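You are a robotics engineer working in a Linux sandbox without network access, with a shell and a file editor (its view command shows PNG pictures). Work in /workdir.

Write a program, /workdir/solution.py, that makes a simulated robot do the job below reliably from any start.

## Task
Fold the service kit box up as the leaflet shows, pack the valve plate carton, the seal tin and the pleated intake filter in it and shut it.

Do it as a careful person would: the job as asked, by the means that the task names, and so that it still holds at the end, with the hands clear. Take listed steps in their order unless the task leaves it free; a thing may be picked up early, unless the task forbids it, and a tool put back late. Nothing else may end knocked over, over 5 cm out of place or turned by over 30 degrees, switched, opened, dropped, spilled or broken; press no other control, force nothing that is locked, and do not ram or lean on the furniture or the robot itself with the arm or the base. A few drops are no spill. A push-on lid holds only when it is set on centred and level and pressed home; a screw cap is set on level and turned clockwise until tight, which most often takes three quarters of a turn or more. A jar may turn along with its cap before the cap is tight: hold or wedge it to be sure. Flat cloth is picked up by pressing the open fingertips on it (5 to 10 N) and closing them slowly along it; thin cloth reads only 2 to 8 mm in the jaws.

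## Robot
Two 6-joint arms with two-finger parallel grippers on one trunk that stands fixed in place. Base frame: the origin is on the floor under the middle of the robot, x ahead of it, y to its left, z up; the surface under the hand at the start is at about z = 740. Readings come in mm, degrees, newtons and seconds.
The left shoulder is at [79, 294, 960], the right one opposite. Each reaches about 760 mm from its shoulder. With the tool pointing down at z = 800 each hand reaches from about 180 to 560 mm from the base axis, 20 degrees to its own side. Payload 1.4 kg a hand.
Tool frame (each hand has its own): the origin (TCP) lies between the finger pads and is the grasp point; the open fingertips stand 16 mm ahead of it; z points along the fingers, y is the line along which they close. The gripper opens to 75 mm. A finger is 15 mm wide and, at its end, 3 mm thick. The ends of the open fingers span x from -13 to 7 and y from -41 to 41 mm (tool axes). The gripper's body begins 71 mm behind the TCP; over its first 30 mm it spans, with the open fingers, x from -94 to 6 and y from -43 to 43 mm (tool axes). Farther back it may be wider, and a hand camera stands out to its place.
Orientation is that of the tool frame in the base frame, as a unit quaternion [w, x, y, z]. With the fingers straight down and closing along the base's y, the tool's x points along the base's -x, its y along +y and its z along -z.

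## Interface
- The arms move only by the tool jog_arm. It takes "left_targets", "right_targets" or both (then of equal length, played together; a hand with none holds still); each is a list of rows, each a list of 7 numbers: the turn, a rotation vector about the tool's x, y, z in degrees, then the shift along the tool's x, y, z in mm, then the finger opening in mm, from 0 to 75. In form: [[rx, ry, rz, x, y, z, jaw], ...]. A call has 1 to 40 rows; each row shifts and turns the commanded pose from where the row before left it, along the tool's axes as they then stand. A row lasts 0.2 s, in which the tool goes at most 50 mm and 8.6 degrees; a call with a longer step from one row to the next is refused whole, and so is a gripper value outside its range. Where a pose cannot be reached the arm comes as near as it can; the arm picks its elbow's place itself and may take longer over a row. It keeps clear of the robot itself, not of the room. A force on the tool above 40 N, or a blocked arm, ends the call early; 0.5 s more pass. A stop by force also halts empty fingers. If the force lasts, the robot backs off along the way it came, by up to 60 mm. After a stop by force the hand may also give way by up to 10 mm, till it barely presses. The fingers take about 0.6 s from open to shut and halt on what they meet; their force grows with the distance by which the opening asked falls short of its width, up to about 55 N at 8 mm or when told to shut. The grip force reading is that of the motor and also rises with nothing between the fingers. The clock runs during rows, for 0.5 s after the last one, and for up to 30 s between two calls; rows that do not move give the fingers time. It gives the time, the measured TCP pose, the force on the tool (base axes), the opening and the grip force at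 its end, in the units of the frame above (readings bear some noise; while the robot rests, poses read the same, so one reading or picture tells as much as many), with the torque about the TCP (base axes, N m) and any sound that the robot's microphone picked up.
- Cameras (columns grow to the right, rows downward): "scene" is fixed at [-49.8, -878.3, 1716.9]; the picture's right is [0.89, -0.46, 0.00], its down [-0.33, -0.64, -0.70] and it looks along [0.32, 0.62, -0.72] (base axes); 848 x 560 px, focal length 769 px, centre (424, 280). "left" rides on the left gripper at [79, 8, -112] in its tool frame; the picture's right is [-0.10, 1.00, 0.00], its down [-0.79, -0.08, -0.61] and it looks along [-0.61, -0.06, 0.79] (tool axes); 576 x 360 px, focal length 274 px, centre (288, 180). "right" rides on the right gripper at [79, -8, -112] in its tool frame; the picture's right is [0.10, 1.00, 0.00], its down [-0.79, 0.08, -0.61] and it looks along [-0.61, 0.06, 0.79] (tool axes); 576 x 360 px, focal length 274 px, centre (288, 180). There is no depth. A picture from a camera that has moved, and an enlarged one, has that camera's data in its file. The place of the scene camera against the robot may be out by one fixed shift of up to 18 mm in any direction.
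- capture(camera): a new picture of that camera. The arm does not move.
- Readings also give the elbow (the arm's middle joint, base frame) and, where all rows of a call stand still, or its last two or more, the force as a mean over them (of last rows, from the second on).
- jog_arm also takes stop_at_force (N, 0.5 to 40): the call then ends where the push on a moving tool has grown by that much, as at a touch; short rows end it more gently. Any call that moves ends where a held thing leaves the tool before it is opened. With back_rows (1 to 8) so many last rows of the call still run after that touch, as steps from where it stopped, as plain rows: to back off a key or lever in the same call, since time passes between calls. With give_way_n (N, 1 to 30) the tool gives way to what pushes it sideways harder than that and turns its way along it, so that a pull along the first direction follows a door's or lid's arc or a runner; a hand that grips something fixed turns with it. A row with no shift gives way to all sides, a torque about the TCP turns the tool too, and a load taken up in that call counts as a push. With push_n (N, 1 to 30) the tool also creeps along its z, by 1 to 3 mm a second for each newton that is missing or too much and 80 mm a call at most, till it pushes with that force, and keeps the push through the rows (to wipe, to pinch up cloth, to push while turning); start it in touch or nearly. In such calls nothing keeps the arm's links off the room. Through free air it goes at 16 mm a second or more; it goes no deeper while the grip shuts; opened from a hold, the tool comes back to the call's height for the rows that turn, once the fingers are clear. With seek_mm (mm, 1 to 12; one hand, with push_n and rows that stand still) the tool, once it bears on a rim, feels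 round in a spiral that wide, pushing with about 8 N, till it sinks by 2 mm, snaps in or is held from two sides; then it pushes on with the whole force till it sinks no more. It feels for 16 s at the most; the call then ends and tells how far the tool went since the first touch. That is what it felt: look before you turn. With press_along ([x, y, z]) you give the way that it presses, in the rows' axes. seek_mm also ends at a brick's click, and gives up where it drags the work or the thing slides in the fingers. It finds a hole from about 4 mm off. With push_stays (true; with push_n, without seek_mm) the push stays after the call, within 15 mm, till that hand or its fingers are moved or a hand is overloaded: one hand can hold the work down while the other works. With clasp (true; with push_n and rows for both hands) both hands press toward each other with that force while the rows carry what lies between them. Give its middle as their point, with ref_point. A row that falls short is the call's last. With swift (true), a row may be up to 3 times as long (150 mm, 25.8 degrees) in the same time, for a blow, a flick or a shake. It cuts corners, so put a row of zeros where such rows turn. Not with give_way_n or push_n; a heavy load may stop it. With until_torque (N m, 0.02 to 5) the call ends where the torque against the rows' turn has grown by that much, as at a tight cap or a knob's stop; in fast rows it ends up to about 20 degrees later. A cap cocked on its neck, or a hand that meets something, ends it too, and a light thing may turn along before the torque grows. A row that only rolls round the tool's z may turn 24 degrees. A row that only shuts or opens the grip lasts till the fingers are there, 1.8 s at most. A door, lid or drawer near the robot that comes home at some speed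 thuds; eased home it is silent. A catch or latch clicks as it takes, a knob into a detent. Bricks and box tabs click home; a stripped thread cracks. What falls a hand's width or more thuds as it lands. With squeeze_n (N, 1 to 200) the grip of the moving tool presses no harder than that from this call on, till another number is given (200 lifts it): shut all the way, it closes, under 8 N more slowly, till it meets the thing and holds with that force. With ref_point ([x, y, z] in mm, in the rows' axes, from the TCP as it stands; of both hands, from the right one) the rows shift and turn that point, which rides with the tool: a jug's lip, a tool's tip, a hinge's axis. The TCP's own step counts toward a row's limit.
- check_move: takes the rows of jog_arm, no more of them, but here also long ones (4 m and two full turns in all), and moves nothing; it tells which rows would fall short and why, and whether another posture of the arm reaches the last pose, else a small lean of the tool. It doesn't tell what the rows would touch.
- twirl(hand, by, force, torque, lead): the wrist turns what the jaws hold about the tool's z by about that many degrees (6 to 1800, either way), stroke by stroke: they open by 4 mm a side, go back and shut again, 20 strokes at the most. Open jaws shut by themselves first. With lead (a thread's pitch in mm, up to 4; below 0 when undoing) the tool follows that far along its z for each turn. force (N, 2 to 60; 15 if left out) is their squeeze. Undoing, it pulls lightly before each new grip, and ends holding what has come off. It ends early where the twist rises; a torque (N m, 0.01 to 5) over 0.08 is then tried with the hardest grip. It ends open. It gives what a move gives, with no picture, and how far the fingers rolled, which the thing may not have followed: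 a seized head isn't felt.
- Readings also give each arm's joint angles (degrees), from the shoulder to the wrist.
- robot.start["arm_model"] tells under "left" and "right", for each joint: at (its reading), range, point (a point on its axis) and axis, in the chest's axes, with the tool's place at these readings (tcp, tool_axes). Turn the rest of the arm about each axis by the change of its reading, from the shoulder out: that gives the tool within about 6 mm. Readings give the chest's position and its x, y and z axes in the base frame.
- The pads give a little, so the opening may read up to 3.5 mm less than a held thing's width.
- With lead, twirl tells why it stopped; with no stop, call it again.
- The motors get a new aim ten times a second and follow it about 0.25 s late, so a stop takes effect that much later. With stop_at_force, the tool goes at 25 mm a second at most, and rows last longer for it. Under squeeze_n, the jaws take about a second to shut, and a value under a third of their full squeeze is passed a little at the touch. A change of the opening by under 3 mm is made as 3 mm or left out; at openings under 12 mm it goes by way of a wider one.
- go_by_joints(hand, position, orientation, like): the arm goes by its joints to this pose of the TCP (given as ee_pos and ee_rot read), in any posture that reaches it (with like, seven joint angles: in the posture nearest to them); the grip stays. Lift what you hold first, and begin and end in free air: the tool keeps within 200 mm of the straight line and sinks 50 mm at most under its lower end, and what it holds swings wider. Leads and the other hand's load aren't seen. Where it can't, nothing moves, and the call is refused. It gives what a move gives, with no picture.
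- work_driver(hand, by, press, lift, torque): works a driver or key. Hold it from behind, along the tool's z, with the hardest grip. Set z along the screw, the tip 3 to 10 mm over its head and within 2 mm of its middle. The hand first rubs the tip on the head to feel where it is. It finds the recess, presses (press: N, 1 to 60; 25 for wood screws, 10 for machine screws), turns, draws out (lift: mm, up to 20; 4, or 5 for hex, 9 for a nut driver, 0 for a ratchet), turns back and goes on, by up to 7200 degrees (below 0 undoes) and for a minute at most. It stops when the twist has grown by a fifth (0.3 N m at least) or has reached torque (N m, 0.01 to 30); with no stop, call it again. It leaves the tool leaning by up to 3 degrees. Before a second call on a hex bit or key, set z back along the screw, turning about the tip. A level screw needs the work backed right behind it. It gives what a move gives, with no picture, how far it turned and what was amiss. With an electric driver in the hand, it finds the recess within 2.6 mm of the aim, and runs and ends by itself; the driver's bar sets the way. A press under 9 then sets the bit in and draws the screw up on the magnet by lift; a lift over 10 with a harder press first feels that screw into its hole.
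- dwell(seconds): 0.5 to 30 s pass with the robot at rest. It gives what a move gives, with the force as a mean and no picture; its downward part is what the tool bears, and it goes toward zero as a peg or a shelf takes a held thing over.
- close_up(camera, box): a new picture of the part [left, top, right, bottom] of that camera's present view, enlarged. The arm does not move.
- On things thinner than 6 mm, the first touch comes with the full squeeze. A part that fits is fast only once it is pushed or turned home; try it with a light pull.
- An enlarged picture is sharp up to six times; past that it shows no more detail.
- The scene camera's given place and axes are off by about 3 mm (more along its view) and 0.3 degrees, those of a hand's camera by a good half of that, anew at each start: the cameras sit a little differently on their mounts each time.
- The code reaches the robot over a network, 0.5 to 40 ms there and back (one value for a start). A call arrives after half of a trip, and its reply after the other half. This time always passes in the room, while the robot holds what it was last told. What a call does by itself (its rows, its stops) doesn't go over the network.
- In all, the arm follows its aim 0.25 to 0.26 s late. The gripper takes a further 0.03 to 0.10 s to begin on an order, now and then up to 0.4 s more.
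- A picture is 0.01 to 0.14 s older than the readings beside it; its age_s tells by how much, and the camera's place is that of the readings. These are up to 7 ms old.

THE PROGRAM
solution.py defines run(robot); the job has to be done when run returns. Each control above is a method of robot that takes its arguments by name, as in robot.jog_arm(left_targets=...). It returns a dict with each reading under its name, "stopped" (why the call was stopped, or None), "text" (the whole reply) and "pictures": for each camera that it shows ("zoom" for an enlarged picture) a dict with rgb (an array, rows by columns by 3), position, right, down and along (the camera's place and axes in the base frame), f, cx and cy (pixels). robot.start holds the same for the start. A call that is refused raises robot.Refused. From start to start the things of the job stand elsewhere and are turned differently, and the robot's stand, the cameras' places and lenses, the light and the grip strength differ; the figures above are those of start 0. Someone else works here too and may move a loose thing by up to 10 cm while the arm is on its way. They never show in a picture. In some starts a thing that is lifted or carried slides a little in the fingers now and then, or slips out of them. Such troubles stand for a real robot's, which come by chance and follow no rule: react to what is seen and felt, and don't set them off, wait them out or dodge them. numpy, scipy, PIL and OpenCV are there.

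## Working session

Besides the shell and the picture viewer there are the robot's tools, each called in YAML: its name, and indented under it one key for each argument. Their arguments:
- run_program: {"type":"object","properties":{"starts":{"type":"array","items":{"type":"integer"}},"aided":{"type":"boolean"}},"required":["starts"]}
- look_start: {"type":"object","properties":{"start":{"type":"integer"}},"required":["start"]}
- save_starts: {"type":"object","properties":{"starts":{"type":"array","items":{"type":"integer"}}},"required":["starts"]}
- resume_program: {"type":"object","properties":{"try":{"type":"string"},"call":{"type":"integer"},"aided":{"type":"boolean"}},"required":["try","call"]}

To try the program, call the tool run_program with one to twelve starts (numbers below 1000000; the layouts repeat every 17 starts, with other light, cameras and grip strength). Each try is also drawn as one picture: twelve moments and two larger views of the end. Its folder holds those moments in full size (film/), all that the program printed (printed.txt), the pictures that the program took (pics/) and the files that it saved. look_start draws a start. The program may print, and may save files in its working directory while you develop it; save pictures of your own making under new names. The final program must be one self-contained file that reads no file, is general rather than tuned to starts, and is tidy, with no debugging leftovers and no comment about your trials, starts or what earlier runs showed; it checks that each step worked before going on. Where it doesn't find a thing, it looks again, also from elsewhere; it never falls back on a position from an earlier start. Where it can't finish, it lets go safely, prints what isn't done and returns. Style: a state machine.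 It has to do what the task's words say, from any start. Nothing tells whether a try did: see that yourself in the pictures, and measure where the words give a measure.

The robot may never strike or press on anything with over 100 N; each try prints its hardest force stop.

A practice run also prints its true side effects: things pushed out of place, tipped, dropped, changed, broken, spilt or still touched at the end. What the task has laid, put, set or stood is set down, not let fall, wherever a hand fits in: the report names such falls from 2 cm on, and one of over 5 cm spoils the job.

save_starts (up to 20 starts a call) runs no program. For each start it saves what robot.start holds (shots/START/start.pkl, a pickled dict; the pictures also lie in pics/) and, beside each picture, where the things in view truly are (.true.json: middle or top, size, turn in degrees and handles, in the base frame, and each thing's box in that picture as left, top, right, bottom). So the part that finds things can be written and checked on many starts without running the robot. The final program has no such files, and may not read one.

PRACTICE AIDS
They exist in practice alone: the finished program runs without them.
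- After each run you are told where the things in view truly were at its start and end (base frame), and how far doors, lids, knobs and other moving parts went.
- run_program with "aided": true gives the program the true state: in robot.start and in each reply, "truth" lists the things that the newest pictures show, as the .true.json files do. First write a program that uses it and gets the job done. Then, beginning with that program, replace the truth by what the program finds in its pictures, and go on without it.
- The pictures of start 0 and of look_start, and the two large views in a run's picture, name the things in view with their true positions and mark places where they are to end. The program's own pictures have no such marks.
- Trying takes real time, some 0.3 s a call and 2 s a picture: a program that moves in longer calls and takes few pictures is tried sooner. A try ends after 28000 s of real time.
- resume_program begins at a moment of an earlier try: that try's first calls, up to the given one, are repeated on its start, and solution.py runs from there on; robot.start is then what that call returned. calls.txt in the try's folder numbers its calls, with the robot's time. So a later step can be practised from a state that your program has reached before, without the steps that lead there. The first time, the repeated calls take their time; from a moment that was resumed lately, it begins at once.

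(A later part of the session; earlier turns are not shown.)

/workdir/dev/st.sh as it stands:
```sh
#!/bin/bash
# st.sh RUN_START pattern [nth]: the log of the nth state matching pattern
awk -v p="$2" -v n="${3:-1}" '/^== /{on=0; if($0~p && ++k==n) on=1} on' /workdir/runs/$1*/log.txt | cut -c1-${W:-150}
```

run_program:
  starts: [45,35,36,37,38,40,41,42]
  aided: true

```text
start 45: the program ran to its end; ended at 981 s after 560 calls; force stops 0; side effects: none; picture: runs/102_start45/film.png
truly, at the start (base frame, mm): service kit box middle [397.0, -147.0, 741.0], turned -31.0 degrees; valve plate carton middle [313.0, -492.0, 749.0], turned -112.0 degrees; service kit box inside top [398.0, -145.0, 743.0], turned -31.0 degrees; seal tin middle [488.0, 253.0, 750.0], turned -161.0 degrees; pleated intake filter middle [261.0, 148.0, 751.0], turned -36.0 degrees; service kit box left back ear middle [351.0, -8.0, 741.0], turned to 0.0 degrees (shut 90.0, open 0.0); service kit box left side middle [302.0, -90.0, 741.0], turned to 0.0 degrees (shut 90.0, open 0.0); service kit box front wall middle [348.0, -229.0, 741.0], turned to -0.0 degrees (shut 90.0, open 0.0); service kit box wall top middle [334.0, -253.0, 741.0], turned to -0.0 degrees (shut 90.0, open 0.0); service kit box inner wall middle [321.0, -276.0, 741.0], turned to 0.0 degrees (shut 90.0, open 0.0); service kit box left lid wing middle [408.0, 67.0, 741.0], turned to 0.0 degrees (shut 90.0, open 0.0); service kit box left front ear middle [253.0, -174.0, 741.0], turned to -0.0 degrees (shut 90.0, open 0.0); service kit box right front ear middle [442.0, -287.0, 741.0], turned to -0.0 degrees (shut 90.0, open 0.0); service kit box back wall middle [446.0, -64.0, 741.0],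 turned to -0.0 degrees (shut 90.0, open 0.0); service kit box right side middle [492.0, -203.0, 741.0], turned to 0.0 degrees (shut 90.0, open 0.0); service kit box lid middle [493.0, 13.0, 741.0], turned to 0.0 degrees (shut 90.0, open 0.0)
truly, at the end (base frame, mm): service kit box middle [391.0, 30.0, 741.0], turned 4.0 degrees; valve plate carton middle [356.0, 25.0, 752.0], turned 93.0 degrees; service kit box inside top [390.0, 32.0, 743.0], turned 4.0 degrees; pleated intake filter middle [427.0, 4.0, 754.0], turned -94.0 degrees; service kit box back wall middle [386.0, 102.0, 766.0], turned to 89.2 degrees (shut 90.0, open 0.0); service kit box wall top middle [395.0, -39.0, 790.0], turned to 84.4 degrees (shut 90.0, open 0.0); service kit box lid middle [390.0, 35.0, 786.0], turned to 93.7 degrees (shut 90.0, open 0.0); service kit box left lid wing middle [312.0, 28.0, 768.0], turned to 101.8 degrees (shut 90.0, open 0.0); service kit box front wall middle [395.0, -42.0, 766.0], turned to 89.4 degrees (shut 90.0, open 0.0); service kit box left side middle [304.0, 24.0, 766.0], turned to 89.6 degrees (shut 90.0, open 0.0); service kit box inner wall middle [395.0, -35.0, 767.0], turned to 94.8 degrees (shut 90.0, open 0.0); service kit box lid flap middle [395.0, -31.0, 763.0], turned to 86.3 degrees (shut 90.0, open 0.0); service kit box right lid wing middle [469.0, 39.0, 768.0], turned to 100.1 degrees (shut 90.0, open 0.0); service kit box right side middle [477.0, 36.0, 766.0], turned to 89.6 degrees (shut 90.0, open 0.0)
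truly, parts that move: service kit box left back ear turns from 90 (shut) to 0 (open) degrees: 0 at the start, -9 to 154.7 on the way, 89.5 at the end; service kit box left side turns from 90 (shut) to 0 (open) degrees: 0 at the start, 0 to 138.9 on the way, 89.6 at the end; service kit box front wall turns from 90 (shut) to 0 (open) degrees: -0 at the start, -0 to 90.5 on the way, 89.4 at the end; service kit box wall top turns from 90 (shut) to 0 (open) degrees: -0 at the start, -0 to 113 on the way, 84.4 at the end; service kit box inner wall turns from 90 (shut) to 0 (open) degrees: 0 at the start, 0 to 109.8 on the way, 94.8 at the end; service kit box left lid wing turns from 90 (shut) to 0 (open) degrees: 0 at the start, 0 to 172 on the way, 101.8 at the end; service kit box left front ear turns from 90 (shut) to 0 (open) degrees: -0 at the start, -9.1 to 137.4 on the way, 89.6 at the end; service kit box right front ear turns from 90 (shut) to 0 (open) degrees: -0 at the start, -4.1 to 137.5 on the way, 90 at the end
end: calls 560 clock 981.2 states 28

start 35: the program ran to its end; ended at 988 s after 577 calls; force stops 0; side effects: none; picture: runs/102_start35/film.png
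truly, at the start (base frame, mm): service kit box middle [353.0, -59.0, 741.0], turned 165.0 degrees; valve plate carton middle [449.0, -418.0, 749.0], turned 100.0 degrees; service kit box inside top [353.0, -61.0, 743.0], turned 165.0 degrees; seal tin middle [325.0, 203.0, 750.0], turned -12.0 degrees; pleated intake filter middle [482.0, 158.0, 751.0], turned -19.0 degrees; service kit box right front ear middle [272.0, 63.0, 741.0], turned to -0.0 degrees (shut 90.0, open 0.0); service kit box lid middle [304.0, -239.0, 741.0], turned to -0.0 degrees (shut 90.0, open 0.0); service kit box left lid wing middle [400.0, -268.0, 741.0], turned to 0.0 degrees (shut 90.0, open 0.0); service kit box wall top middle [385.0, 59.0, 741.0], turned to -0.0 degrees (shut 90.0, open 0.0); service kit box front wall middle [378.0, 33.0, 741.0], turned to -0.0 degrees (shut 90.0, open 0.0); service kit box back wall middle [328.0, -152.0, 741.0], turned to -0.0 degrees (shut 90.0, open 0.0); service kit box inner wall middle [392.0, 85.0, 741.0], turned to 0.0 degrees (shut 90.0, open 0.0); service kit box left back ear middle [435.0, -180.0, 741.0], turned to 0.0 degrees (shut 90.0, open 0.0); service kit box right side middle [246.0, -31.0, 741.0], turned to 0.0 degrees (shut 90.0, open 0.0); service kit box lid flap middle [282.0, -322.0, 741.0], turned to 0.0 degrees (shut 90.0, open 0.0); service kit box left side middle [460.0, -88.0, 741.0], turned to 0.0 degrees (shut 90.0, open 0.0)
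truly, at the end (base frame, mm): service kit box back wall middle [386.0, -94.0, 766.0], turned to 87.6 degrees (shut 90.0, open 0.0); service kit box lid middle [391.0, -29.0, 786.0], turned to 95.2 degrees (shut 90.0, open 0.0); service kit box right lid wing middle [312.0, -21.0, 768.0], turned to 100.0 degrees (shut 90.0, open 0.0); service kit box right side middle [305.0, -16.0, 766.0], turned to 89.7 degrees (shut 90.0, open 0.0); service kit box wall top middle [396.0, 47.0, 789.0], turned to 91.8 degrees (shut 90.0, open 0.0); service kit box front wall middle [396.0, 50.0, 766.0], turned to 89.4 degrees (shut 90.0, open 0.0); service kit box inner wall middle [395.0, 43.0, 766.0], turned to 87.4 degrees (shut 90.0, open 0.0); box leaflet middle [654.0, -155.0, 873.0], turned -91.0 degrees; service kit box lid flap middle [395.0, 39.0, 763.0], turned to 84.3 degrees (shut 90.0, open 0.0); service kit box left side middle [478.0, -27.0, 766.0], turned to 89.7 degrees (shut 90.0, open 0.0)
truly, parts that move: service kit box right front ear turns from 90 (shut) to 0 (open) degrees: -0 at the start, -9.1 to 137.5 on the way, 89.6 at the end; service kit box lid turns from 90 (shut) to 0 (open) degrees: -0 at the start, -0.6 to 95.3 on the way, 95.2 at the end; service kit box left lid wing turns from 90 (shut) to 0 (open) degrees: 0 at the start, 0 to 172 on the way, 98.8 at the end; service kit box wall top turns from 90 (shut) to 0 (open) degrees: -0 at the start, -0 to 109.9 on the way, 91.8 at the end; service kit box front wall turns from 90 (shut) to 0 (open) degrees: -0 at the start, -0 to 90.5 on the way, 89.4 at the end; service kit box back wall turns from 90 (shut) to 0 (open) degrees: -0 at the start, -1.4 to 90.6 on the way, 87.6 at the end; service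 kit box inner wall turns from 90 (shut) to 0 (open) degrees: 0 at the start, 0 to 109.7 on the way, 87.4 at the end; service kit box left back ear turns from 90 (shut) to 0 (open) degrees: 0 at the start, -1.2 to 154.4 on the way, 89.4 at the end
end: calls 577 clock 987.8 states 29

start 36: the program ran to its end; ended at 1163 s after 654 calls; force stops 0; side effects: none; picture: runs/102_start36/film.png
truly, at the start (base frame, mm): service kit box middle [328.0, 17.0, 741.0], turned -162.0 degrees; valve plate carton middle [322.0, -381.0, 749.0], turned 70.0 degrees; service kit box inside top [328.0, 15.0, 743.0], turned -162.0 degrees; seal tin middle [227.0, 267.0, 750.0], turned 28.0 degrees; pleated intake filter middle [412.0, 248.0, 751.0], turned 58.0 degrees; service kit box wall top middle [290.0, 134.0, 741.0], turned to -0.0 degrees (shut 90.0, open 0.0); service kit box front wall middle [298.0, 108.0, 741.0], turned to -0.0 degrees (shut 90.0, open 0.0); service kit box inner wall middle [282.0, 160.0, 741.0], turned to 0.0 degrees (shut 90.0, open 0.0); service kit box left front ear middle [403.0, 144.0, 741.0], turned to -0.0 degrees (shut 90.0, open 0.0); service kit box right front ear middle [193.0, 76.0, 741.0], turned to -0.0 degrees (shut 90.0, open 0.0); service kit box right back ear middle [252.0, -108.0, 741.0], turned to 0.0 degrees (shut 90.0, open 0.0); service kit box back wall middle [357.0, -74.0, 741.0], turned to -0.0 degrees (shut 90.0, open 0.0); service kit box right lid wing middle [291.0, -194.0, 741.0], turned to 0.0 degrees (shut 90.0, open 0.0); service kit box left side middle [433.0, 51.0, 741.0], turned to 0.0 degrees (shut 90.0, open 0.0); service kit box lid middle [385.0, -160.0, 741.0], turned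 to -0.0 degrees (shut 90.0, open 0.0); service kit box right side middle [222.0, -17.0, 741.0], turned to 0.0 degrees (shut 90.0, open 0.0)
truly, at the end (base frame, mm): service kit box middle [394.0, -26.0, 741.0], turned 175.0 degrees; valve plate carton middle [362.0, -21.0, 752.0], turned 84.0 degrees; service kit box inside top [394.0, -28.0, 743.0], turned 175.0 degrees; seal tin middle [161.0, 200.0, 750.0], turned 24.0 degrees; pleated intake filter middle [428.0, 268.0, 751.0], turned 57.0 degrees; service kit box lid flap middle [374.0, -259.0, 844.0], turned to 58.8 degrees (shut 90.0, open 0.0); service kit box right lid wing middle [302.0, -187.0, 811.0], turned to 101.2 degrees (shut 90.0, open 0.0); service kit box lid middle [379.0, -199.0, 794.0], turned to -0.5 degrees (shut 90.0, open 0.0); service kit box left lid wing middle [459.0, -200.0, 811.0], turned to 98.1 degrees (shut 90.0, open 0.0); service kit box back wall middle [386.0, -119.0, 753.0], turned to 27.6 degrees (shut 90.0, open 0.0); service kit box right back ear middle [329.0, -90.0, 766.0], turned to 88.7 degrees (shut 90.0, open 0.0); service kit box left back ear middle [448.0, -100.0, 766.0], turned to 88.6 degrees (shut 90.0, open 0.0); service kit box wall top middle [400.0, 42.0, 790.0], turned to 80.8 degrees (shut 90.0, open 0.0); service kit box front wall middle [400.0, 45.0, 766.0], turned to 89.5 degrees (shut 90.0, open 0.0); service kit box right side middle [307.0, -19.0, 766.0], turned to 89.0 degrees (shut 90.0, open 0.0); service kit box inner wall middle [400.0, 38.0, 767.0], turned to 98.3 degrees (shut 90.0, open 0.0)
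truly, parts that move: service kit box wall top turns from 90 (shut) to 0 (open) degrees: -0 at the start, -0 to 111 on the way, 80.8 at the end; service kit box front wall turns from 90 (shut) to 0 (open) degrees: -0 at the start, -0 to 90.6 on the way, 89.5 at the end; service kit box inner wall turns from 90 (shut) to 0 (open) degrees: 0 at the start, 0 to 109 on the way, 98.3 at the end; service kit box left front ear turns from 90 (shut) to 0 (open) degrees: -0 at the start, -3.4 to 137.8 on the way, 89.6 at the end; service kit box right front ear turns from 90 (shut) to 0 (open) degrees: -0 at the start, -7.6 to 137.4 on the way, 89.6 at the end; service kit box right back ear turns from 90 (shut) to 0 (open) degrees: 0 at the start, -7.6 to 154.5 on the way, 88.7 at the end; service kit box back wall turns from 90 (shut) to 0 (open) degrees: -0 at the start, -1 to 66.6 on the way, 27.6 at the end; service kit box right lid wing turns from 90 (shut) to 0 (open) degrees: 0 at the start, 0 to 172 on the way, 101.2 at the end
move_aside carton failed: stopped in row 6 (right hand): the held thing left the tool; the commanded pose is now the measured one
move_aside tin failed: the tin is not where it was
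move_aside tin failed: left hand out of reach, approached as far as the arm can: row 16 (row 16: the arm would meet the robot's body; short by 19.0 mm and 3.0 degrees)
move_aside tin failed: left hand out of reach, approached as far as the arm can: row 16 (row 16: the arm would meet the robot's body; short by 18.0 mm and 3.0 degrees)
move_aside tin failed: left hand out of reach, approached as far as the arm can: row 16 (row 16: the arm would meet the robot's body; short by 19.0 mm and 3.0 degrees)
move_aside tin failed: left hand out of reach, approached as far as the arm can: row 16 (row 16: the arm would meet the robot's body; short by 21.0 mm and 4.0 degrees)
end: calls 654 clock 1163.3 states 34

start 37: the program ran to its end; ended at 1163 s after 700 calls; force stops 0; side effects: none; picture: runs/102_start37/film.png
truly, at the start (base frame, mm): service kit box middle [418.0, 14.0, 741.0], turned -178.0 degrees; valve plate carton middle [609.0, -255.0, 749.0], turned -49.0 degrees; service kit box inside top [418.0, 12.0, 743.0], turned -178.0 degrees; seal tin middle [483.0, 266.0, 750.0], turned 86.0 degrees; pleated intake filter middle [422.0, 343.0, 751.0], turned 15.0 degrees; service kit box right back ear middle [311.0, -84.0, 741.0], turned to 0.0 degrees (shut 90.0, open 0.0); service kit box right lid wing middle [323.0, -178.0, 741.0], turned to 0.0 degrees (shut 90.0, open 0.0); service kit box back wall middle [421.0, -82.0, 741.0], turned to -0.0 degrees (shut 90.0, open 0.0); service kit box right side middle [308.0, 11.0, 741.0], turned to 0.0 degrees (shut 90.0, open 0.0); service kit box lid middle [423.0, -172.0, 741.0], turned to -0.0 degrees (shut 90.0, open 0.0); service kit box lid flap middle [426.0, -258.0, 741.0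], turned to 0.0 degrees (shut 90.0, open 0.0); service kit box right front ear middle [305.0, 108.0, 741.0], turned to -0.0 degrees (shut 90.0, open 0.0); service kit box left back ear middle [531.0, -78.0, 741.0], turned to 0.0 degrees (shut 90.0, open 0.0); service kit box left lid wing middle [524.0, -173.0, 741.0], turned to 0.0 degrees (shut 90.0, open 0.0); service kit box front wall middle [416.0, 110.0, 741.0], turned to -0.0 degrees (shut 90.0, open 0.0); service kit box left side middle [529.0, 17.0, 741.0], turned to 0.0 degrees (shut 90.0, open 0.0)
truly, at the end (base frame, mm): service kit box middle [410.0, -19.0, 741.0], turned -180.0 degrees; service kit box inside top [410.0, -21.0, 743.0], turned -180.0 degrees; service kit box right back ear middle [350.0, -87.0, 766.0], turned to 89.7 degrees (shut 90.0, open 0.0); service kit box back wall middle [410.0, -91.0, 766.0], turned to 88.7 degrees (shut 90.0, open 0.0); service kit box wall top middle [410.0, 50.0, 790.0], turned to 88.1 degrees (shut 90.0, open 0.0); service kit box front wall middle [410.0, 53.0, 766.0], turned to 89.4 degrees (shut 90.0, open 0.0); service kit box right lid wing middle [330.0, -22.0, 771.0], turned to 97.6 degrees (shut 90.0, open 0.0); service kit box lid middle [410.0, -25.0, 789.0], turned to 91.6 degrees (shut 90.0, open 0.0); service kit box lid flap middle [410.0, 42.0, 769.0], turned to 88.3 degrees (shut 90.0, open 0.0); service kit box right side middle [323.0, -19.0, 766.0], turned to 89.2 degrees (shut 90.0, open 0.0); service kit box left side middle [496.0, -19.0, 766.0], turned to 89.2 degrees (shut 90.0, open 0.0)
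truly, parts that move: service kit box right back ear turns from 90 (shut) to 0 (open) degrees: 0 at the start, -7.6 to 154.8 on the way, 89.7 at the end; service kit box right lid wing turns from 90 (shut) to 0 (open) degrees: 0 at the start, 0 to 170.7 on the way, 97.6 at the end; service kit box back wall turns from 90 (shut) to 0 (open) degrees: -0 at the start, -2.1 to 90.6 on the way, 88.7 at the end; service kit box right side turns from 90 (shut) to 0 (open) degrees: 0 at the start, 0 to 138.2 on the way, 89.2 at the end; service kit box lid turns from 90 (shut) to 0 (open) degrees: -0 at the start, -0.5 to 91.6 on the way, 91.6 at the end; service kit box lid flap turns from 90 (shut) to 0 (open) degrees: 0 at the start, 0 to 107.6 on the way, 88.3 at the end; service kit box right front ear turns from 90 (shut) to 0 (open) degrees: -0 at the start, -7.6 to 137.7 on the way, 89.6 at the end; service kit box left back ear turns from 90 (shut) to 0 (open) degrees: 0 at the start, -1.4 to 154.7 on the way, 89.5 at the end
end: calls 700 clock 1162.5 states 35

start 38: the program ran to its end; ended at 910 s after 528 calls; force stops 1, the hardest at 40 N; side effects: none; picture: runs/102_start38/film.png
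truly, at the start (base frame, mm): service kit box middle [529.0, 46.0, 741.0], turned -164.0 degrees; valve plate carton middle [410.0, -447.0, 749.0], turned -93.0 degrees; service kit box inside top [530.0, 44.0, 743.0], turned -164.0 degrees; seal tin middle [461.0, 317.0, 750.0], turned -37.0 degrees; pleated intake filter middle [580.0, 330.0, 751.0], turned 173.0 degrees; service kit box right side middle [423.0, 15.0, 741.0], turned to 0.0 degrees (shut 90.0, open 0.0); service kit box right back ear middle [450.0, -76.0, 741.0], turned to 0.0 degrees (shut 90.0, open 0.0); service kit box right front ear middle [396.0, 109.0, 741.0], turned to -0.0 degrees (shut 90.0, open 0.0); service kit box right lid wing middle [486.0, -164.0, 741.0], turned to 0.0 degrees (shut 90.0, open 0.0); service kit box back wall middle [556.0, -46.0, 741.0], turned to -0.0 degrees (shut 90.0, open 0.0); service kit box front wall middle [502.0, 138.0, 741.0], turned to -0.0 degrees (shut 90.0, open 0.0); service kit box wall top middle [495.0, 164.0, 741.0], turned to -0.0 degrees (shut 90.0, open 0.0); service kit box lid middle [581.0, -133.0, 741.0], turned to 0.0 degrees (shut 90.0, open 0.0); service kit box inner wall middle [487.0, 190.0, 741.0], turned to 0.0 degrees (shut 90.0, open 0.0)
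truly, at the end (base frame, mm): service kit box middle [392.0, -40.0, 741.0], turned 178.0 degrees; service kit box inside top [392.0, -42.0, 743.0], turned 178.0 degrees; service kit box right back ear middle [330.0, -106.0, 766.0], turned to 89.4 degrees (shut 90.0, open 0.0); service kit box back wall middle [389.0, -113.0, 766.0], turned to 87.9 degrees (shut 90.0, open 0.0); service kit box right lid wing middle [313.0, -42.0, 768.0], turned to 100.5 degrees (shut 90.0, open 0.0); service kit box wall top middle [395.0, 28.0, 790.0], turned to 85.5 degrees (shut 90.0, open 0.0); service kit box lid middle [392.0, -47.0, 786.0], turned to 94.9 degrees (shut 90.0, open 0.0); service kit box right side middle [305.0, -37.0, 766.0], turned to 89.7 degrees (shut 90.0, open 0.0); service kit box front wall middle [395.0, 32.0, 766.0], turned to 89.4 degrees (shut 90.0, open 0.0); service kit box inner wall middle [395.0, 24.0, 766.0], turned to 93.6 degrees (shut 90.0, open 0.0); service kit box lid flap middle [395.0, 20.0, 763.0], turned to 84.8 degrees (shut 90.0, open 0.0); service kit box left side middle [479.0, -44.0, 766.0], turned to 89.7 degrees (shut 90.0, open 0.0)
truly, parts that move: service kit box right side turns from 90 (shut) to 0 (open) degrees: 0 at the start, 0 to 138.6 on the way, 89.7 at the end; service kit box right back ear turns from 90 (shut) to 0 (open) degrees: 0 at the start, -8.5 to 154.7 on the way, 89.4 at the end; service kit box right front ear turns from 90 (shut) to 0 (open) degrees: -0 at the start, -8.6 to 137.6 on the way, 89.6 at the end; service kit box right lid wing turns from 90 (shut) to 0 (open) degrees: 0 at the start, 0 to 172 on the way, 100.5 at the end; service kit box back wall turns from 90 (shut) to 0 (open)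 degrees: -0 at the start, -1 to 90.6 on the way, 87.9 at the end; service kit box front wall turns from 90 (shut) to 0 (open) degrees: -0 at the start, -0 to 90.5 on the way, 89.4 at the end; service kit box wall top turns from 90 (shut) to 0 (open) degrees: -0 at the start, -0 to 109.8 on the way, 85.5 at the end; service kit box lid turns from 90 (shut) to 0 (open) degrees: 0 at the start, -0.5 to 94.9 on the way, 94.9 at the end
end: calls 528 clock 909.7 states 27

start 40: the program ran to its end; ended at 962 s after 581 calls; force stops 3, the hardest at 40 N; side effects: none; picture: runs/102_start40/film.png
truly, at the start (base frame, mm): service kit box middle [384.0, -87.0, 741.0], turned 168.0 degrees; valve plate carton middle [414.0, -471.0, 749.0], turned 103.0 degrees; service kit box inside top [383.0, -89.0, 743.0], turned 168.0 degrees; seal tin middle [338.0, 272.0, 750.0], turned 96.0 degrees; pleated intake filter middle [457.0, 211.0, 751.0], turned 125.0 degrees; service kit box right front ear middle [295.0, 31.0, 741.0], turned to -0.0 degrees (shut 90.0, open 0.0); service kit box inner wall middle [414.0, 60.0, 741.0], turned to 0.0 degrees (shut 90.0, open 0.0); service kit box wall top middle [409.0, 33.0, 741.0], turned to -0.0 degrees (shut 90.0, open 0.0); service kit box front wall middle [403.0, 7.0, 741.0], turned to -0.0 degrees (shut 90.0, open 0.0); service kit box right side middle [275.0, -65.0, 741.0], turned to 0.0 degrees (shut 90.0, open 0.0); service kit box right back ear middle [256.0, -158.0, 741.0], turned to 0.0 degrees (shut 90.0, open 0.0); service kit box back wall middle [364.0, -181.0, 741.0], turned to -0.0 degrees (shut 90.0, open 0.0); service kit box right lid wing middle [247.0, -252.0, 741.0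], turned to 0.0 degrees (shut 90.0, open 0.0); service kit box lid middle [345.0, -270.0, 741.0], turned to 0.0 degrees (shut 90.0, open 0.0); service kit box left front ear middle [512.0, -14.0, 741.0], turned to -0.0 degrees (shut 90.0, open 0.0); service kit box left back ear middle [472.0, -203.0, 741.0], turned to 0.0 degrees (shut 90.0, open 0.0)
truly, at the end (base frame, mm): service kit box middle [403.0, -35.0, 741.0], turned 178.0 degrees; service kit box right back ear middle [340.0, -101.0, 766.0], turned to 89.5 degrees (shut 90.0, open 0.0); service kit box back wall middle [400.0, -107.0, 766.0], turned to 88.3 degrees (shut 90.0, open 0.0); service kit box right lid wing middle [324.0, -35.0, 772.0], turned to 101.6 degrees (shut 90.0, open 0.0); service kit box lid middle [402.0, -41.0, 789.0], turned to 91.8 degrees (shut 90.0, open 0.0); service kit box wall top middle [405.0, 34.0, 790.0], turned to 85.7 degrees (shut 90.0, open 0.0); service kit box right side middle [316.0, -31.0, 766.0], turned to 89.2 degrees (shut 90.0, open 0.0); service kit box front wall middle [405.0, 37.0, 766.0], turned to 89.4 degrees (shut 90.0, open 0.0); service kit box inner wall middle [405.0, 30.0, 766.0], turned to 93.4 degrees (shut 90.0, open 0.0); service kit box lid flap middle [405.0, 26.0, 770.0], turned to 88.0 degrees (shut 90.0, open 0.0); service kit box left side middle [489.0, -38.0, 766.0], turned to 89.2 degrees (shut 90.0, open 0.0)
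truly, parts that move: service kit box right front ear turns from 90 (shut) to 0 (open) degrees: -0 at the start, -8.4 to 137.6 on the way, 90.1 at the end; service kit box inner wall turns from 90 (shut) to 0 (open) degrees: 0 at the start, 0 to 110.5 on the way, 93.4 at the end; service kit box wall top turns from 90 (shut) to 0 (open) degrees: -0 at the start, -0 to 108.3 on the way, 85.7 at the end; service kit box front wall turns from 90 (shut) to 0 (open) degrees: -0 at the start, -0 to 92.6 on the way, 89.4 at the end; service kit box right side turns from 90 (shut) to 0 (open) degrees: 0 at the start, 0 to 138.6 on the way, 89.2 at the end; service kit box right back ear turns from 90 (shut) to 0 (open) degrees: 0 at the start, -8.3 to 154.6 on the way, 89.5 at the end; service kit box back wall turns from 90 (shut) to 0 (open) degrees: -0 at the start, -1 to 90.5 on the way, 88.3 at the end; service kit box right lid wing turns from 90 (shut) to 0 (open) degrees: 0 at the start, 0 to 172 on the way, 101.6 at the end
roll failed: the inner wall does not go down
end: calls 581 clock 961.5 states 28

start 41: the program ran to its end; ended at 949 s after 551 calls; force stops 3, the hardest at 40 N; side effects: none; picture: runs/102_start41/film.png
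truly, at the start (base frame, mm): service kit box middle [354.0, -6.0, 741.0], turned 158.0 degrees; valve plate carton middle [268.0, -383.0, 749.0], turned -140.0 degrees; service kit box inside top [354.0, -8.0, 743.0], turned 158.0 degrees; seal tin middle [272.0, 253.0, 750.0], turned 45.0 degrees; pleated intake filter middle [493.0, 283.0, 751.0], turned -54.0 degrees; service kit box back wall middle [318.0, -94.0, 741.0], turned to -0.0 degrees (shut 90.0, open 0.0); service kit box lid middle [283.0, -178.0, 741.0], turned to -0.0 degrees (shut 90.0, open 0.0); service kit box right back ear middle [216.0, -52.0, 741.0], turned to 0.0 degrees (shut 90.0, open 0.0); service kit box right front ear middle [289.0, 126.0, 741.0], turned to -0.0 degrees (shut 90.0, open 0.0); service kit box left back ear middle [420.0, -136.0, 741.0], turned to 0.0 degrees (shut 90.0, open 0.0); service kit box right lid wing middle [189.0, -143.0, 741.0], turned to 0.0 degrees (shut 90.0, open 0.0); service kit box left lid wing middle [374.0, -219.0, 741.0], turned to 0.0 degrees (shut 90.0, open 0.0); service kit box front wall middle [391.0, 82.0, 741.0], turned to -0.0 degrees (shut 90.0, open 0.0); service kit box wall top middle [401.0, 108.0, 741.0], turned to -0.0 degrees (shut 90.0, open 0.0); service kit box right side middle [252.0, 36.0, 741.0], turned to 0.0 degrees (shut 90.0, open 0.0); service kit box inner wall middle [412.0, 133.0, 741.0], turned to 0.0 degrees (shut 90.0, open 0.0)
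truly, at the end (base frame, mm): service kit box middle [383.0, -30.0, 741.0], turned 176.0 degrees; service kit box right back ear middle [319.0, -94.0, 766.0], turned to 89.7 degrees (shut 90.0, open 0.0); service kit box back wall middle [378.0, -102.0, 766.0], turned to 87.5 degrees (shut 90.0, open 0.0); service kit box lid middle [382.0, -37.0, 789.0], turned to 92.6 degrees (shut 90.0, open 0.0); service kit box right lid wing middle [304.0, -29.0, 771.0], turned to 100.3 degrees (shut 90.0, open 0.0); service kit box wall top middle [387.0, 39.0, 790.0], turned to 84.4 degrees (shut 90.0, open 0.0); service kit box right side middle [296.0, -24.0, 766.0], turned to 89.2 degrees (shut 90.0, open 0.0); service kit box front wall middle [388.0, 42.0, 766.0], turned to 89.4 degrees (shut 90.0, open 0.0); service kit box inner wall middle [387.0, 35.0, 767.0], turned to 94.7 degrees (shut 90.0, open 0.0); service kit box lid flap middle [387.0, 31.0, 770.0], turned to 87.0 degrees (shut 90.0, open 0.0); service kit box left side middle [470.0, -35.0, 766.0], turned to 89.2 degrees (shut 90.0, open 0.0)
truly, parts that move: service kit box back wall turns from 90 (shut) to 0 (open) degrees: -0 at the start, -2.1 to 90.5 on the way, 87.5 at the end; service kit box lid turns from 90 (shut) to 0 (open) degrees: -0 at the start, -0.5 to 92.6 on the way, 92.6 at the end; service kit box right back ear turns from 90 (shut) to 0 (open) degrees: 0 at the start, -7.6 to 154.9 on the way, 89.7 at the end; service kit box right front ear turns from 90 (shut) to 0 (open) degrees: -0 at the start, -7.6 to 137.9 on the way, 89.6 at the end; service kit box left back ear turns from 90 (shut) to 0 (open) degrees: 0 at the start, -4 to 154.3 on the way, 89.7 at the end; service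 kit box right lid wing turns from 90 (shut) to 0 (open) degrees: 0 at the start, 0 to 172 on the way, 100.3 at the end; service kit box left lid wing turns from 90 (shut) to 0 (open) degrees: 0 at the start, 0 to 166.4 on the way, 96.3 at the end; service kit box front wall turns from 90 (shut) to 0 (open) degrees: -0 at the start, -0 to 90.5 on the way, 89.4 at the end
pry side+ left failed: left hand out of reach, approached as far as the arm can: row 2 (row 2: the arm would meet the robot's body; short by 4.0 mm and 1.0 degrees)
end: calls 551 clock 948.8 states 28

start 42: the program ran to its end; ended at 949 s after 554 calls; force stops 3, the hardest at 40 N; side effects: none; picture: runs/102_start42/film.png
truly, at the start (base frame, mm): service kit box middle [467.0, -16.0, 741.0], turned 166.0 degrees; valve plate carton middle [529.0, -448.0, 749.0], turned 149.0 degrees; service kit box inside top [466.0, -18.0, 743.0], turned 166.0 degrees; seal tin middle [359.0, 323.0, 750.0], turned -147.0 degrees; pleated intake filter middle [512.0, 214.0, 751.0], turned -92.0 degrees; service kit box right front ear middle [383.0, 105.0, 741.0], turned to -0.0 degrees (shut 90.0, open 0.0); service kit box inner wall middle [502.0, 130.0, 741.0], turned to 0.0 degrees (shut 90.0, open 0.0); service kit box wall top middle [496.0, 104.0, 741.0], turned to -0.0 degrees (shut 90.0, open 0.0); service kit box right side middle [359.0, 10.0, 741.0], turned to 0.0 degrees (shut 90.0, open 0.0); service kit box front wall middle [489.0, 77.0, 741.0], turned to -0.0 degrees (shut 90.0, open 0.0); service kit box right back ear middle [337.0, -82.0, 741.0], turned to 0.0 degrees (shut 90.0, open 0.0); service kit box right lid wing middle [325.0, -176.0, 741.0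], turned to 0.0 degrees (shut 90.0, open 0.0); service kit box back wall middle [444.0, -109.0, 741.0], turned to -0.0 degrees (shut 90.0, open 0.0); service kit box lid middle [422.0, -197.0, 741.0], turned to 0.0 degrees (shut 90.0, open 0.0); service kit box left front ear middle [597.0, 52.0, 741.0], turned to -0.0 degrees (shut 90.0, open 0.0); service kit box lid flap middle [402.0, -280.0, 741.0], turned to 0.0 degrees (shut 90.0, open 0.0)
truly, at the end (base frame, mm): service kit box middle [406.0, -32.0, 741.0], turned 178.0 degrees; service kit box inside top [406.0, -33.0, 743.0], turned 178.0 degrees; service kit box back wall middle [403.0, -104.0, 766.0], turned to 88.9 degrees (shut 90.0, open 0.0); service kit box right lid wing middle [327.0, -33.0, 768.0], turned to 100.8 degrees (shut 90.0, open 0.0); service kit box wall top middle [408.0, 37.0, 790.0], turned to 89.2 degrees (shut 90.0, open 0.0); service kit box lid middle [406.0, -38.0, 786.0], turned to 94.0 degrees (shut 90.0, open 0.0); service kit box right side middle [319.0, -29.0, 766.0], turned to 89.6 degrees (shut 90.0, open 0.0); service kit box front wall middle [408.0, 40.0, 766.0], turned to 89.4 degrees (shut 90.0, open 0.0); service kit box inner wall middle [408.0, 33.0, 766.0], turned to 89.9 degrees (shut 90.0, open 0.0); service kit box lid flap middle [408.0, 29.0, 763.0], turned to 85.9 degrees (shut 90.0, open 0.0); service kit box left side middle [492.0, -35.0, 766.0], turned to 89.6 degrees (shut 90.0, open 0.0)
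truly, parts that move: service kit box right front ear turns from 90 (shut) to 0 (open) degrees: -0 at the start, -7.1 to 137.6 on the way, 89.6 at the end; service kit box inner wall turns from 90 (shut) to 0 (open) degrees: 0 at the start, 0 to 108.9 on the way, 89.9 at the end; service kit box wall top turns from 90 (shut) to 0 (open) degrees: -0 at the start, -0 to 109.6 on the way, 89.2 at the end; service kit box right side turns from 90 (shut) to 0 (open) degrees: 0 at the start, 0 to 137.9 on the way, 89.6 at the end; service kit box front wall turns from 90 (shut) to 0 (open) degrees: -0 at the start, -0 to 90.5 on the way, 89.4 at the end; service kit box right back ear turns from 90 (shut) to 0 (open) degrees: 0 at the start, -7 to 155.1 on the way, 89.5 at the end; service kit box right lid wing turns from 90 (shut) to 0 (open) degrees: 0 at the start, 0 to 172 on the way, 100.8 at the end; service kit box back wall turns from 90 (shut) to 0 (open) degrees: -0 at the start, -1.6 to 90.5 on the way, 88.9 at the end
pack filter failed: left hand out of reach, approached as far as the arm can: row 1 (row 1: the arm can't take that pose from this posture; short by 0.0 mm and 3.0 degrees)
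end: calls 554 clock 949.1 states 29
```

```bash
cd /workdir; for s in 36 37 40 41 42; do echo "#### $s"; grep "^==\|TROUBLE" runs/102_start$s/log.txt | cut -c1-150 | awk '{printf "%s | ", $0} END {print ""}' | sed 's/== //g' | cut -c1-2600; done
```

```text
#### 36
0 t=0 survey | 9 t=10 move_aside carton items [('carton', '312,-387,70'), ('tin', '225,265,0'), ('filter', '411,247,0')] | TROUBLE 18 stopped in row 6 (right hand): the held thing left the tool; the commanded pose is now the measured one | 30 t=46 move_aside carton items [('carton', '321,-392,70'), ('tin', '224,265,0'), ('filter', '409,247,0')] | 49 t=81 pry side- left | 68 t=109 pry side- left | 70 t=112 fold side- left | 79 t=128 pry side- left | 100 t=161 fold side- left | 135 t=223 move_aside filter items [('carton', '330,-400,180'), ('tin', '224,265,0'), ('filter', '409,247,0')] | 153 t=264 drag side- right | 162 t=281 pry side+ right | 179 t=306 fold side+ right | 211 t=365 turn_ear back -1 | 228 t=403 turn_ear back 1 | 236 t=426 turn_ear front -1 | 253 t=466 turn_ear front 1 | 261 t=487 rock | 276 t=515 curl | 292 t=542 hook | 312 t=584 roll | 347 t=633 pry wing+ right | 369 t=668 pry wing- right | 386 t=692 pry flap right | 403 t=719 fold wing+ right | 439 t=773 fold wing- right | 474 t=819 fold flap right | 494 t=851 tip | 511 t=885 pack carton items [('carton', '330,-400,180'), ('tin', '224,265,0'), ('filter', '430,260,180')] | 533 t=921 move_aside tin items [('tin', '224,265,0'), ('filter', '430,260,180')] | TROUBLE 538 the tin is not where it was | 558 t=978 move_aside tin items [('tin', '158,197,0'), ('filter', '425,262,0')] | TROUBLE 560 left hand out of reach, approached as far as the arm can: row 16 (row 16: the arm would meet the robot's body; short by 19.0 mm and 3.0 de | 581 t=1022 move_aside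 tin items [('tin', '159,196,0'), ('filter', '423,261,0')] | TROUBLE 583 left hand out of reach, approached as far as the arm can: row 16 (row 16: the arm would meet the robot's body; short by 18.0 mm and 3.0 de | 604 t=1064 move_aside tin items [('tin', '157,195,0'), ('filter', '424,262,0')] | TROUBLE 606 left hand out of reach, approached as far as the arm can: row 16 (row 16: the arm would meet the robot's body; short by 19.0 mm and 3.0 de | 627 t=1107 move_aside tin items [('tin', '157,196,0'), ('filter', '423,262,0')] | TROUBLE 629 left hand out of reach, approached as far as the arm can: row 16 (row 16: the arm would meet the robot's body; short by 21.0 mm and 4.0 de | 650 t=1150 move_aside tin items [('tin', '158,196,0'), ('filter', '423,262,0')] | 
#### 37
0 t=0 survey | 6 t=4 move_aside carton items [('carton', '597,-266,-49'), ('tin', '478,257,0'), ('filter', '420,335,0')] | 26 t=41 pry side+ right | 43 t=67 fold side+ right | 79 t=130 drag side+ left | 88 t=148 pry side- right | 109 t=181 fold side- right | 145 t=243 turn_ear back -1 | 166 t=285 turn_ear back 1 | 174 t=307 turn_ear front -1 | 190 t=347 turn_ear front 1 | 198 t=367 rock | 213 t=395 curl | 228 t=420 hook | 248 t=461 roll | 286 t=513 seat | 311 t=554 seat | 333 t=588 seat | 353 t=619 seat | 374 t=652 seat | 392 t=682 seat | 413 t=716 seat | 434 t=748 drag side- right | 444 t=765 pry wing+ right | 463 t=792 pry wing- right | 481 t=816 pry flap right | 501 t=845 fold wing+ right | 534 t=896 fold wing- right | 567 t=938 fold flap right | 588 t=970 tip | 605 t=1003 pack carton items [('carton', '530,-360,180'), ('tin', '478,257,0'), ('filter', '420,335,0')] | 626 t=1036 pack tin items [('tin', '478,257,0'), ('filter', '420,335,0')] | 647 t=1070 pack filter items [('filter', '420,335,0')] | 669 t=1104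 shut | 698 t=1158 None | 
#### 40
0 t=0 survey | 6 t=3 pry side+ left | 25 t=36 fold side+ left | 60 t=98 drag side+ left | 69 t=113 pry side- right | 90 t=146 fold side- right | 127 t=208 turn_ear back -1 | 143 t=245 turn_ear back 1 | 151 t=267 turn_ear front -1 | 169 t=308 turn_ear front 1 | 177 t=328 rock | 192 t=355 curl | 209 t=383 hook | 231 t=426 roll | TROUBLE 260 the inner wall does not go down | 269 t=479 roll | 304 t=529 drag side- right | 315 t=548 pry wing+ right | 337 t=584 pry wing- right | 356 t=608 pry flap right | 374 t=635 fold wing+ right | 415 t=692 fold wing- right | 449 t=736 fold flap right | 472 t=771 tip | 489 t=804 pack carton items [('carton', '412,-469,103'), ('tin', '330,276,0'), ('filter', '452,216,0')] | 509 t=836 pack tin items [('tin', '330,276,0'), ('filter', '452,216,0')] | 531 t=872 pack filter items [('filter', '452,216,0')] | 549 t=902 shut | 579 t=957 None | 
#### 41
0 t=0 survey | 6 t=4 move_aside carton items [('carton', '274,-383,39'), ('tin', '279,253,0'), ('filter', '502,282,0')] | 25 t=40 pry side+ left | TROUBLE 31 left hand out of reach, approached as far as the arm can: row 2 (row 2: the arm would meet the robot's body; short by 4.0 mm and 1.0 degree | 40 t=61 pry side- right | 59 t=92 fold side- right | 94 t=153 drag side- right | 103 t=171 pry side+ right | 120 t=196 fold side+ right | 154 t=256 turn_ear back -1 | 171 t=294 turn_ear back 1 | 179 t=317 turn_ear front -1 | 195 t=357 turn_ear front 1 | 203 t=378 rock | 218 t=406 curl | 233 t=432 hook | 253 t=473 roll | 290 t=526 pry wing+ right | 316 t=570 pry wing- right | 336 t=597 pry flap right | 354 t=623 fold wing+ right | 391 t=678 fold wing- right | 420 t=717 fold flap right | 443 t=753 tip | 460 t=787 pack carton items [('carton', '334,-401,0'), ('tin', '278,251,0'),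 ('filter', '500,281,0')] | 480 t=821 pack tin items [('tin', '278,251,0'), ('filter', '500,281,0')] | 500 t=858 pack filter items [('filter', '500,281,0')] | 520 t=890 shut | 549 t=944 None | 
#### 42
0 t=0 survey | 6 t=3 move_aside filter items [('carton', '522,-448,-32'), ('tin', '346,321,0'), ('filter', '498,211,0')] | 26 t=48 pry side+ right | 44 t=77 fold side+ right | 81 t=142 drag side+ left | 90 t=162 pry side- right | 111 t=194 fold side- right | 146 t=254 turn_ear back -1 | 161 t=291 turn_ear back 1 | 169 t=313 turn_ear front -1 | 185 t=352 turn_ear front 1 | 193 t=372 rock | 208 t=399 curl | 225 t=426 hook | 244 t=466 roll | 277 t=512 drag side- right | 286 t=530 pry wing+ right | 307 t=563 pry wing- right | 325 t=587 pry flap right | 343 t=613 fold wing+ right | 380 t=667 fold wing- right | 418 t=714 fold flap right | 438 t=747 tip | 455 t=780 pack carton items [('carton', '522,-448,-32'), ('tin', '346,321,0'), ('filter', '510,240,180')] | 476 t=814 pack tin items [('tin', '346,321,0'), ('filter', '510,240,180')] | 496 t=848 pack filter items [('filter', '510,240,180')] | TROUBLE 512 left hand out of reach, approached as far as the arm can: row 1 (row 1: the arm can't take that pose from this posture; short by 0.0 mm an | 521 t=887 note_packed filter | 521 t=887 shut | 552 t=944 None | 
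```

View /workdir/runs/102_start36/film.png

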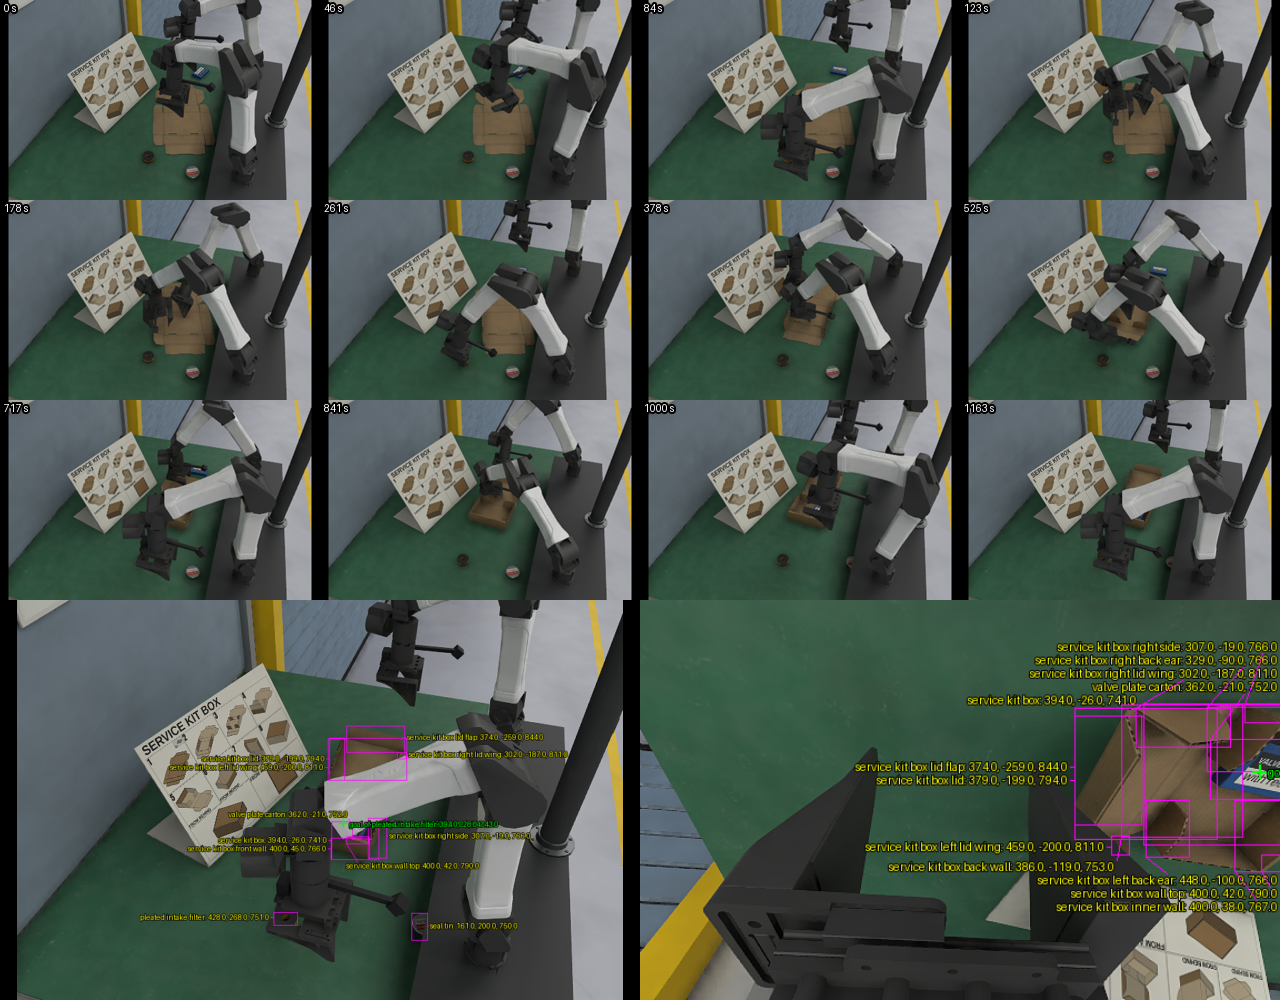

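```bash
cd /workdir && W=190 dev/st.sh 102_start36 move_aside 4 | head -24; W=190 dev/st.sh 102_start36 move_aside 5 | head -14;  W=190 dev/st.sh 102_start36 move_aside 1 | head -16; cat dev/clr.py
```

```text
== 533 t=921 move_aside tin items [('tin', '224,265,0'), ('filter', '430,260,180')]
 534 park:1040 r[69,365,172] e[1,1,2] g75 |
 535 sight:1316 l[185,-263,79] e[2,-1,-1] g75 |
  look 536 l FAILED 0/0 box-3,3,-0 top=88(81) inner=90(98)
 537 sight:1316 l[199,-273,45] e[4,-1,-0] g75 | tin=161,200,750,0
  look 538 l FAILED 0/0 box-3,3,-0 top=88(81) inner=90(98)
TROUBLE 538 the tin is not where it was
 539 withdraw:1270 l[199,-274,44] e[5,-1,-1] g75 |
 540 park:1040 l[137,-392,171] e[0,1,1] g75 |
 541 survey:1099 l[160,-241,252] e[2,-1,2] g75 r[121,217,250] e[4,-2,-0] g75 |
 544 survey:1099 l[52,-249,247] e[-2,0,-3] g75 r[11,206,252] e[-1,-3,2] g75 |
  look 546 l 231/0 box-3,-2,-0 top=90(81) inner=90(98)
  look 546 r 370/8 box-3,-5,-0 top=90(81) inner=90(98)
  look 546 l 130/0 box-3,-5,-0 top=90(81) inner=90(98)
  look 546 r 203/1 box-3,-6,-0 top=90(81) inner=90(98)
 547 survey:1099 l[108,-181,252] e[-1,1,2] g75 r[76,137,251] e[-3,0,1] g75 |
  look 549 l 71/0 box-3,-6,-0 top=90(81) inner=90(98)
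  look 549 r 229/0 box-4,-5,-0 top=90(81) inner=90(98)
 550 survey:1099 l[96,-353,250] e[2,1,0] g75 r[32,303,251] e[1,0,1] g75 |
  look 552 l 131/0 box-4,-4,-0 top=90(81) inner=90(98)
  look 552 r 203/1 box-4,-6,-0 top=90(81) inner=90(98)
 553 survey:1099 l[31,-439,249] e[0,2,-1] g75 r[-46,377,253] e[0,1,3] g75 |
  look 555 l FAILED 0/0 box-4,-6,-0 top=90(81) inner=90(98)
  look 555 r FAILED 0/0 box-4,-6,-0 top=90(81) inner=90(98)
== 558 t=978 move_aside tin items [('tin', '158,197,0'), ('filter', '425,262,0')]
 559 park:1040 r[65,356,169] e[0,0,-1] g75 |
  TEXT 560 left hand out of reach, : row 16 (row 16: the arm would meet the robot's body; short by 19.0 mm and 3.0 degrees)
 560 sight:1316 l[206,-222,101] e[0,0,0] g75 |
TROUBLE 560 left hand out of reach, approached as far as the arm can: row 16 (row 16: the arm would meet the robot's body; short by 19.0 mm and 3.0 degrees)
 561 withdraw:1270 l[205,-221,102] e[-1,1,0] g75 |
 562 park:1040 l[139,-399,171] e[1,1,1] g75 |
 564 survey:1099 l[162,-247,253] e[3,1,3] g75 r[113,208,252] e[-2,-2,2] g75 |
 567 survey:1099 l[53,-258,250] e[0,0,-0] g75 r[9,199,250] e[-1,-1,0] g75 |
  look 569 l 227/0 box-3,-4,-0 top=90(81) inner=90(98)
  look 569 r 367/8 box-4,-6,-0 top=90(81) inner=90(98)
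  look 569 l 132/0 box-4,-5,-0 top=90(81) inner=90(98)
  look 569 r 205/2 box-4,-6,-0 top=90(81) inner=90(98)
 570 survey:1099 l[105,-183,250] e[-2,0,-0] g75 r[77,136,251] e[-1,0,1] g75 |
== 9 t=10 move_aside carton items [('carton', '312,-387,70'), ('tin', '225,265,0'), ('filter', '411,247,0')]
 10 park:1040 l[-77,-358,169] e[0,0,-1] g75 |
 11 sight:1316 r[142,395,80] e[1,1,-0] g75 |
  look 12 r 149/0 box-5,-2,-1
 13 sight:1316 r[135,384,44] e[2,-2,-1] g75 |
  look 14 r 65/0 box-5,-2,-1
 15 pick:1343 r[129,381,31] e[0,0,-1] g75 |
 16 pick:1345 r[130,380,4] e[1,-1,0] g75 |
 17 pick:1346 grip r[130,380,3] e[1,-1,-1] g58 |
  TEXT 18 stopped in row 6 (right hand): the held thing left the tool
 18 set_down:1359 r[129,386,74] e[0,0,0] g40 | carton=328,-384,749,0
TROUBLE 18 stopped in row 6 (right hand): the held thing left the tool; the commanded pose is now the measured one
 19 withdraw:1270 r[130,386,73] e[1,0,-1] g60 |
 20 park:1040 r[148,368,170] e[-2,1,-0] g75 |
 22 survey:1099 l[2,-223,250] e[2,2,-0] g75 r[134,212,253] e[-4,-2,3] g75 |
 25 survey:1099 l[-100,-194,248] e[0,0,-2] g75 r[38,246,249] e[0,1,-1] g75 |
import sys,os,pickle,glob
os.makedirs('/tmp/dry',exist_ok=True); os.chdir('/tmp/dry')
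exec(open('/workdir/solution.py').read())
def load(run,n):
    S=pickle.load(open(sorted(glob.glob(f'/workdir/runs/{run}*/snaps.pkl'),key=len)[0],'rb')); d=pickle.loads(S[n])
    job=Job.__new__(Job); job.rig=Rig.__new__(Rig); job.arms=job.rig.arms={}; job.put_back=None; job.failures=collections.Counter(); d['job']['packed']=d['job']['packed'] or {}; job.rig.clicks=0; d['job'].pop('seated',0)
    for h in HANDS:
        a=job.arms[h]=Arm.__new__(Arm); a.lost=False; vars(a).update(d['arms'][h]); a.chain=Chain.__new__(Chain); vars(a.chain).update(d['chains'][h])
    job.belief=Belief(job.arms); vars(job.belief).update(d['belief']); vars(job).update(d['job']); return job
```

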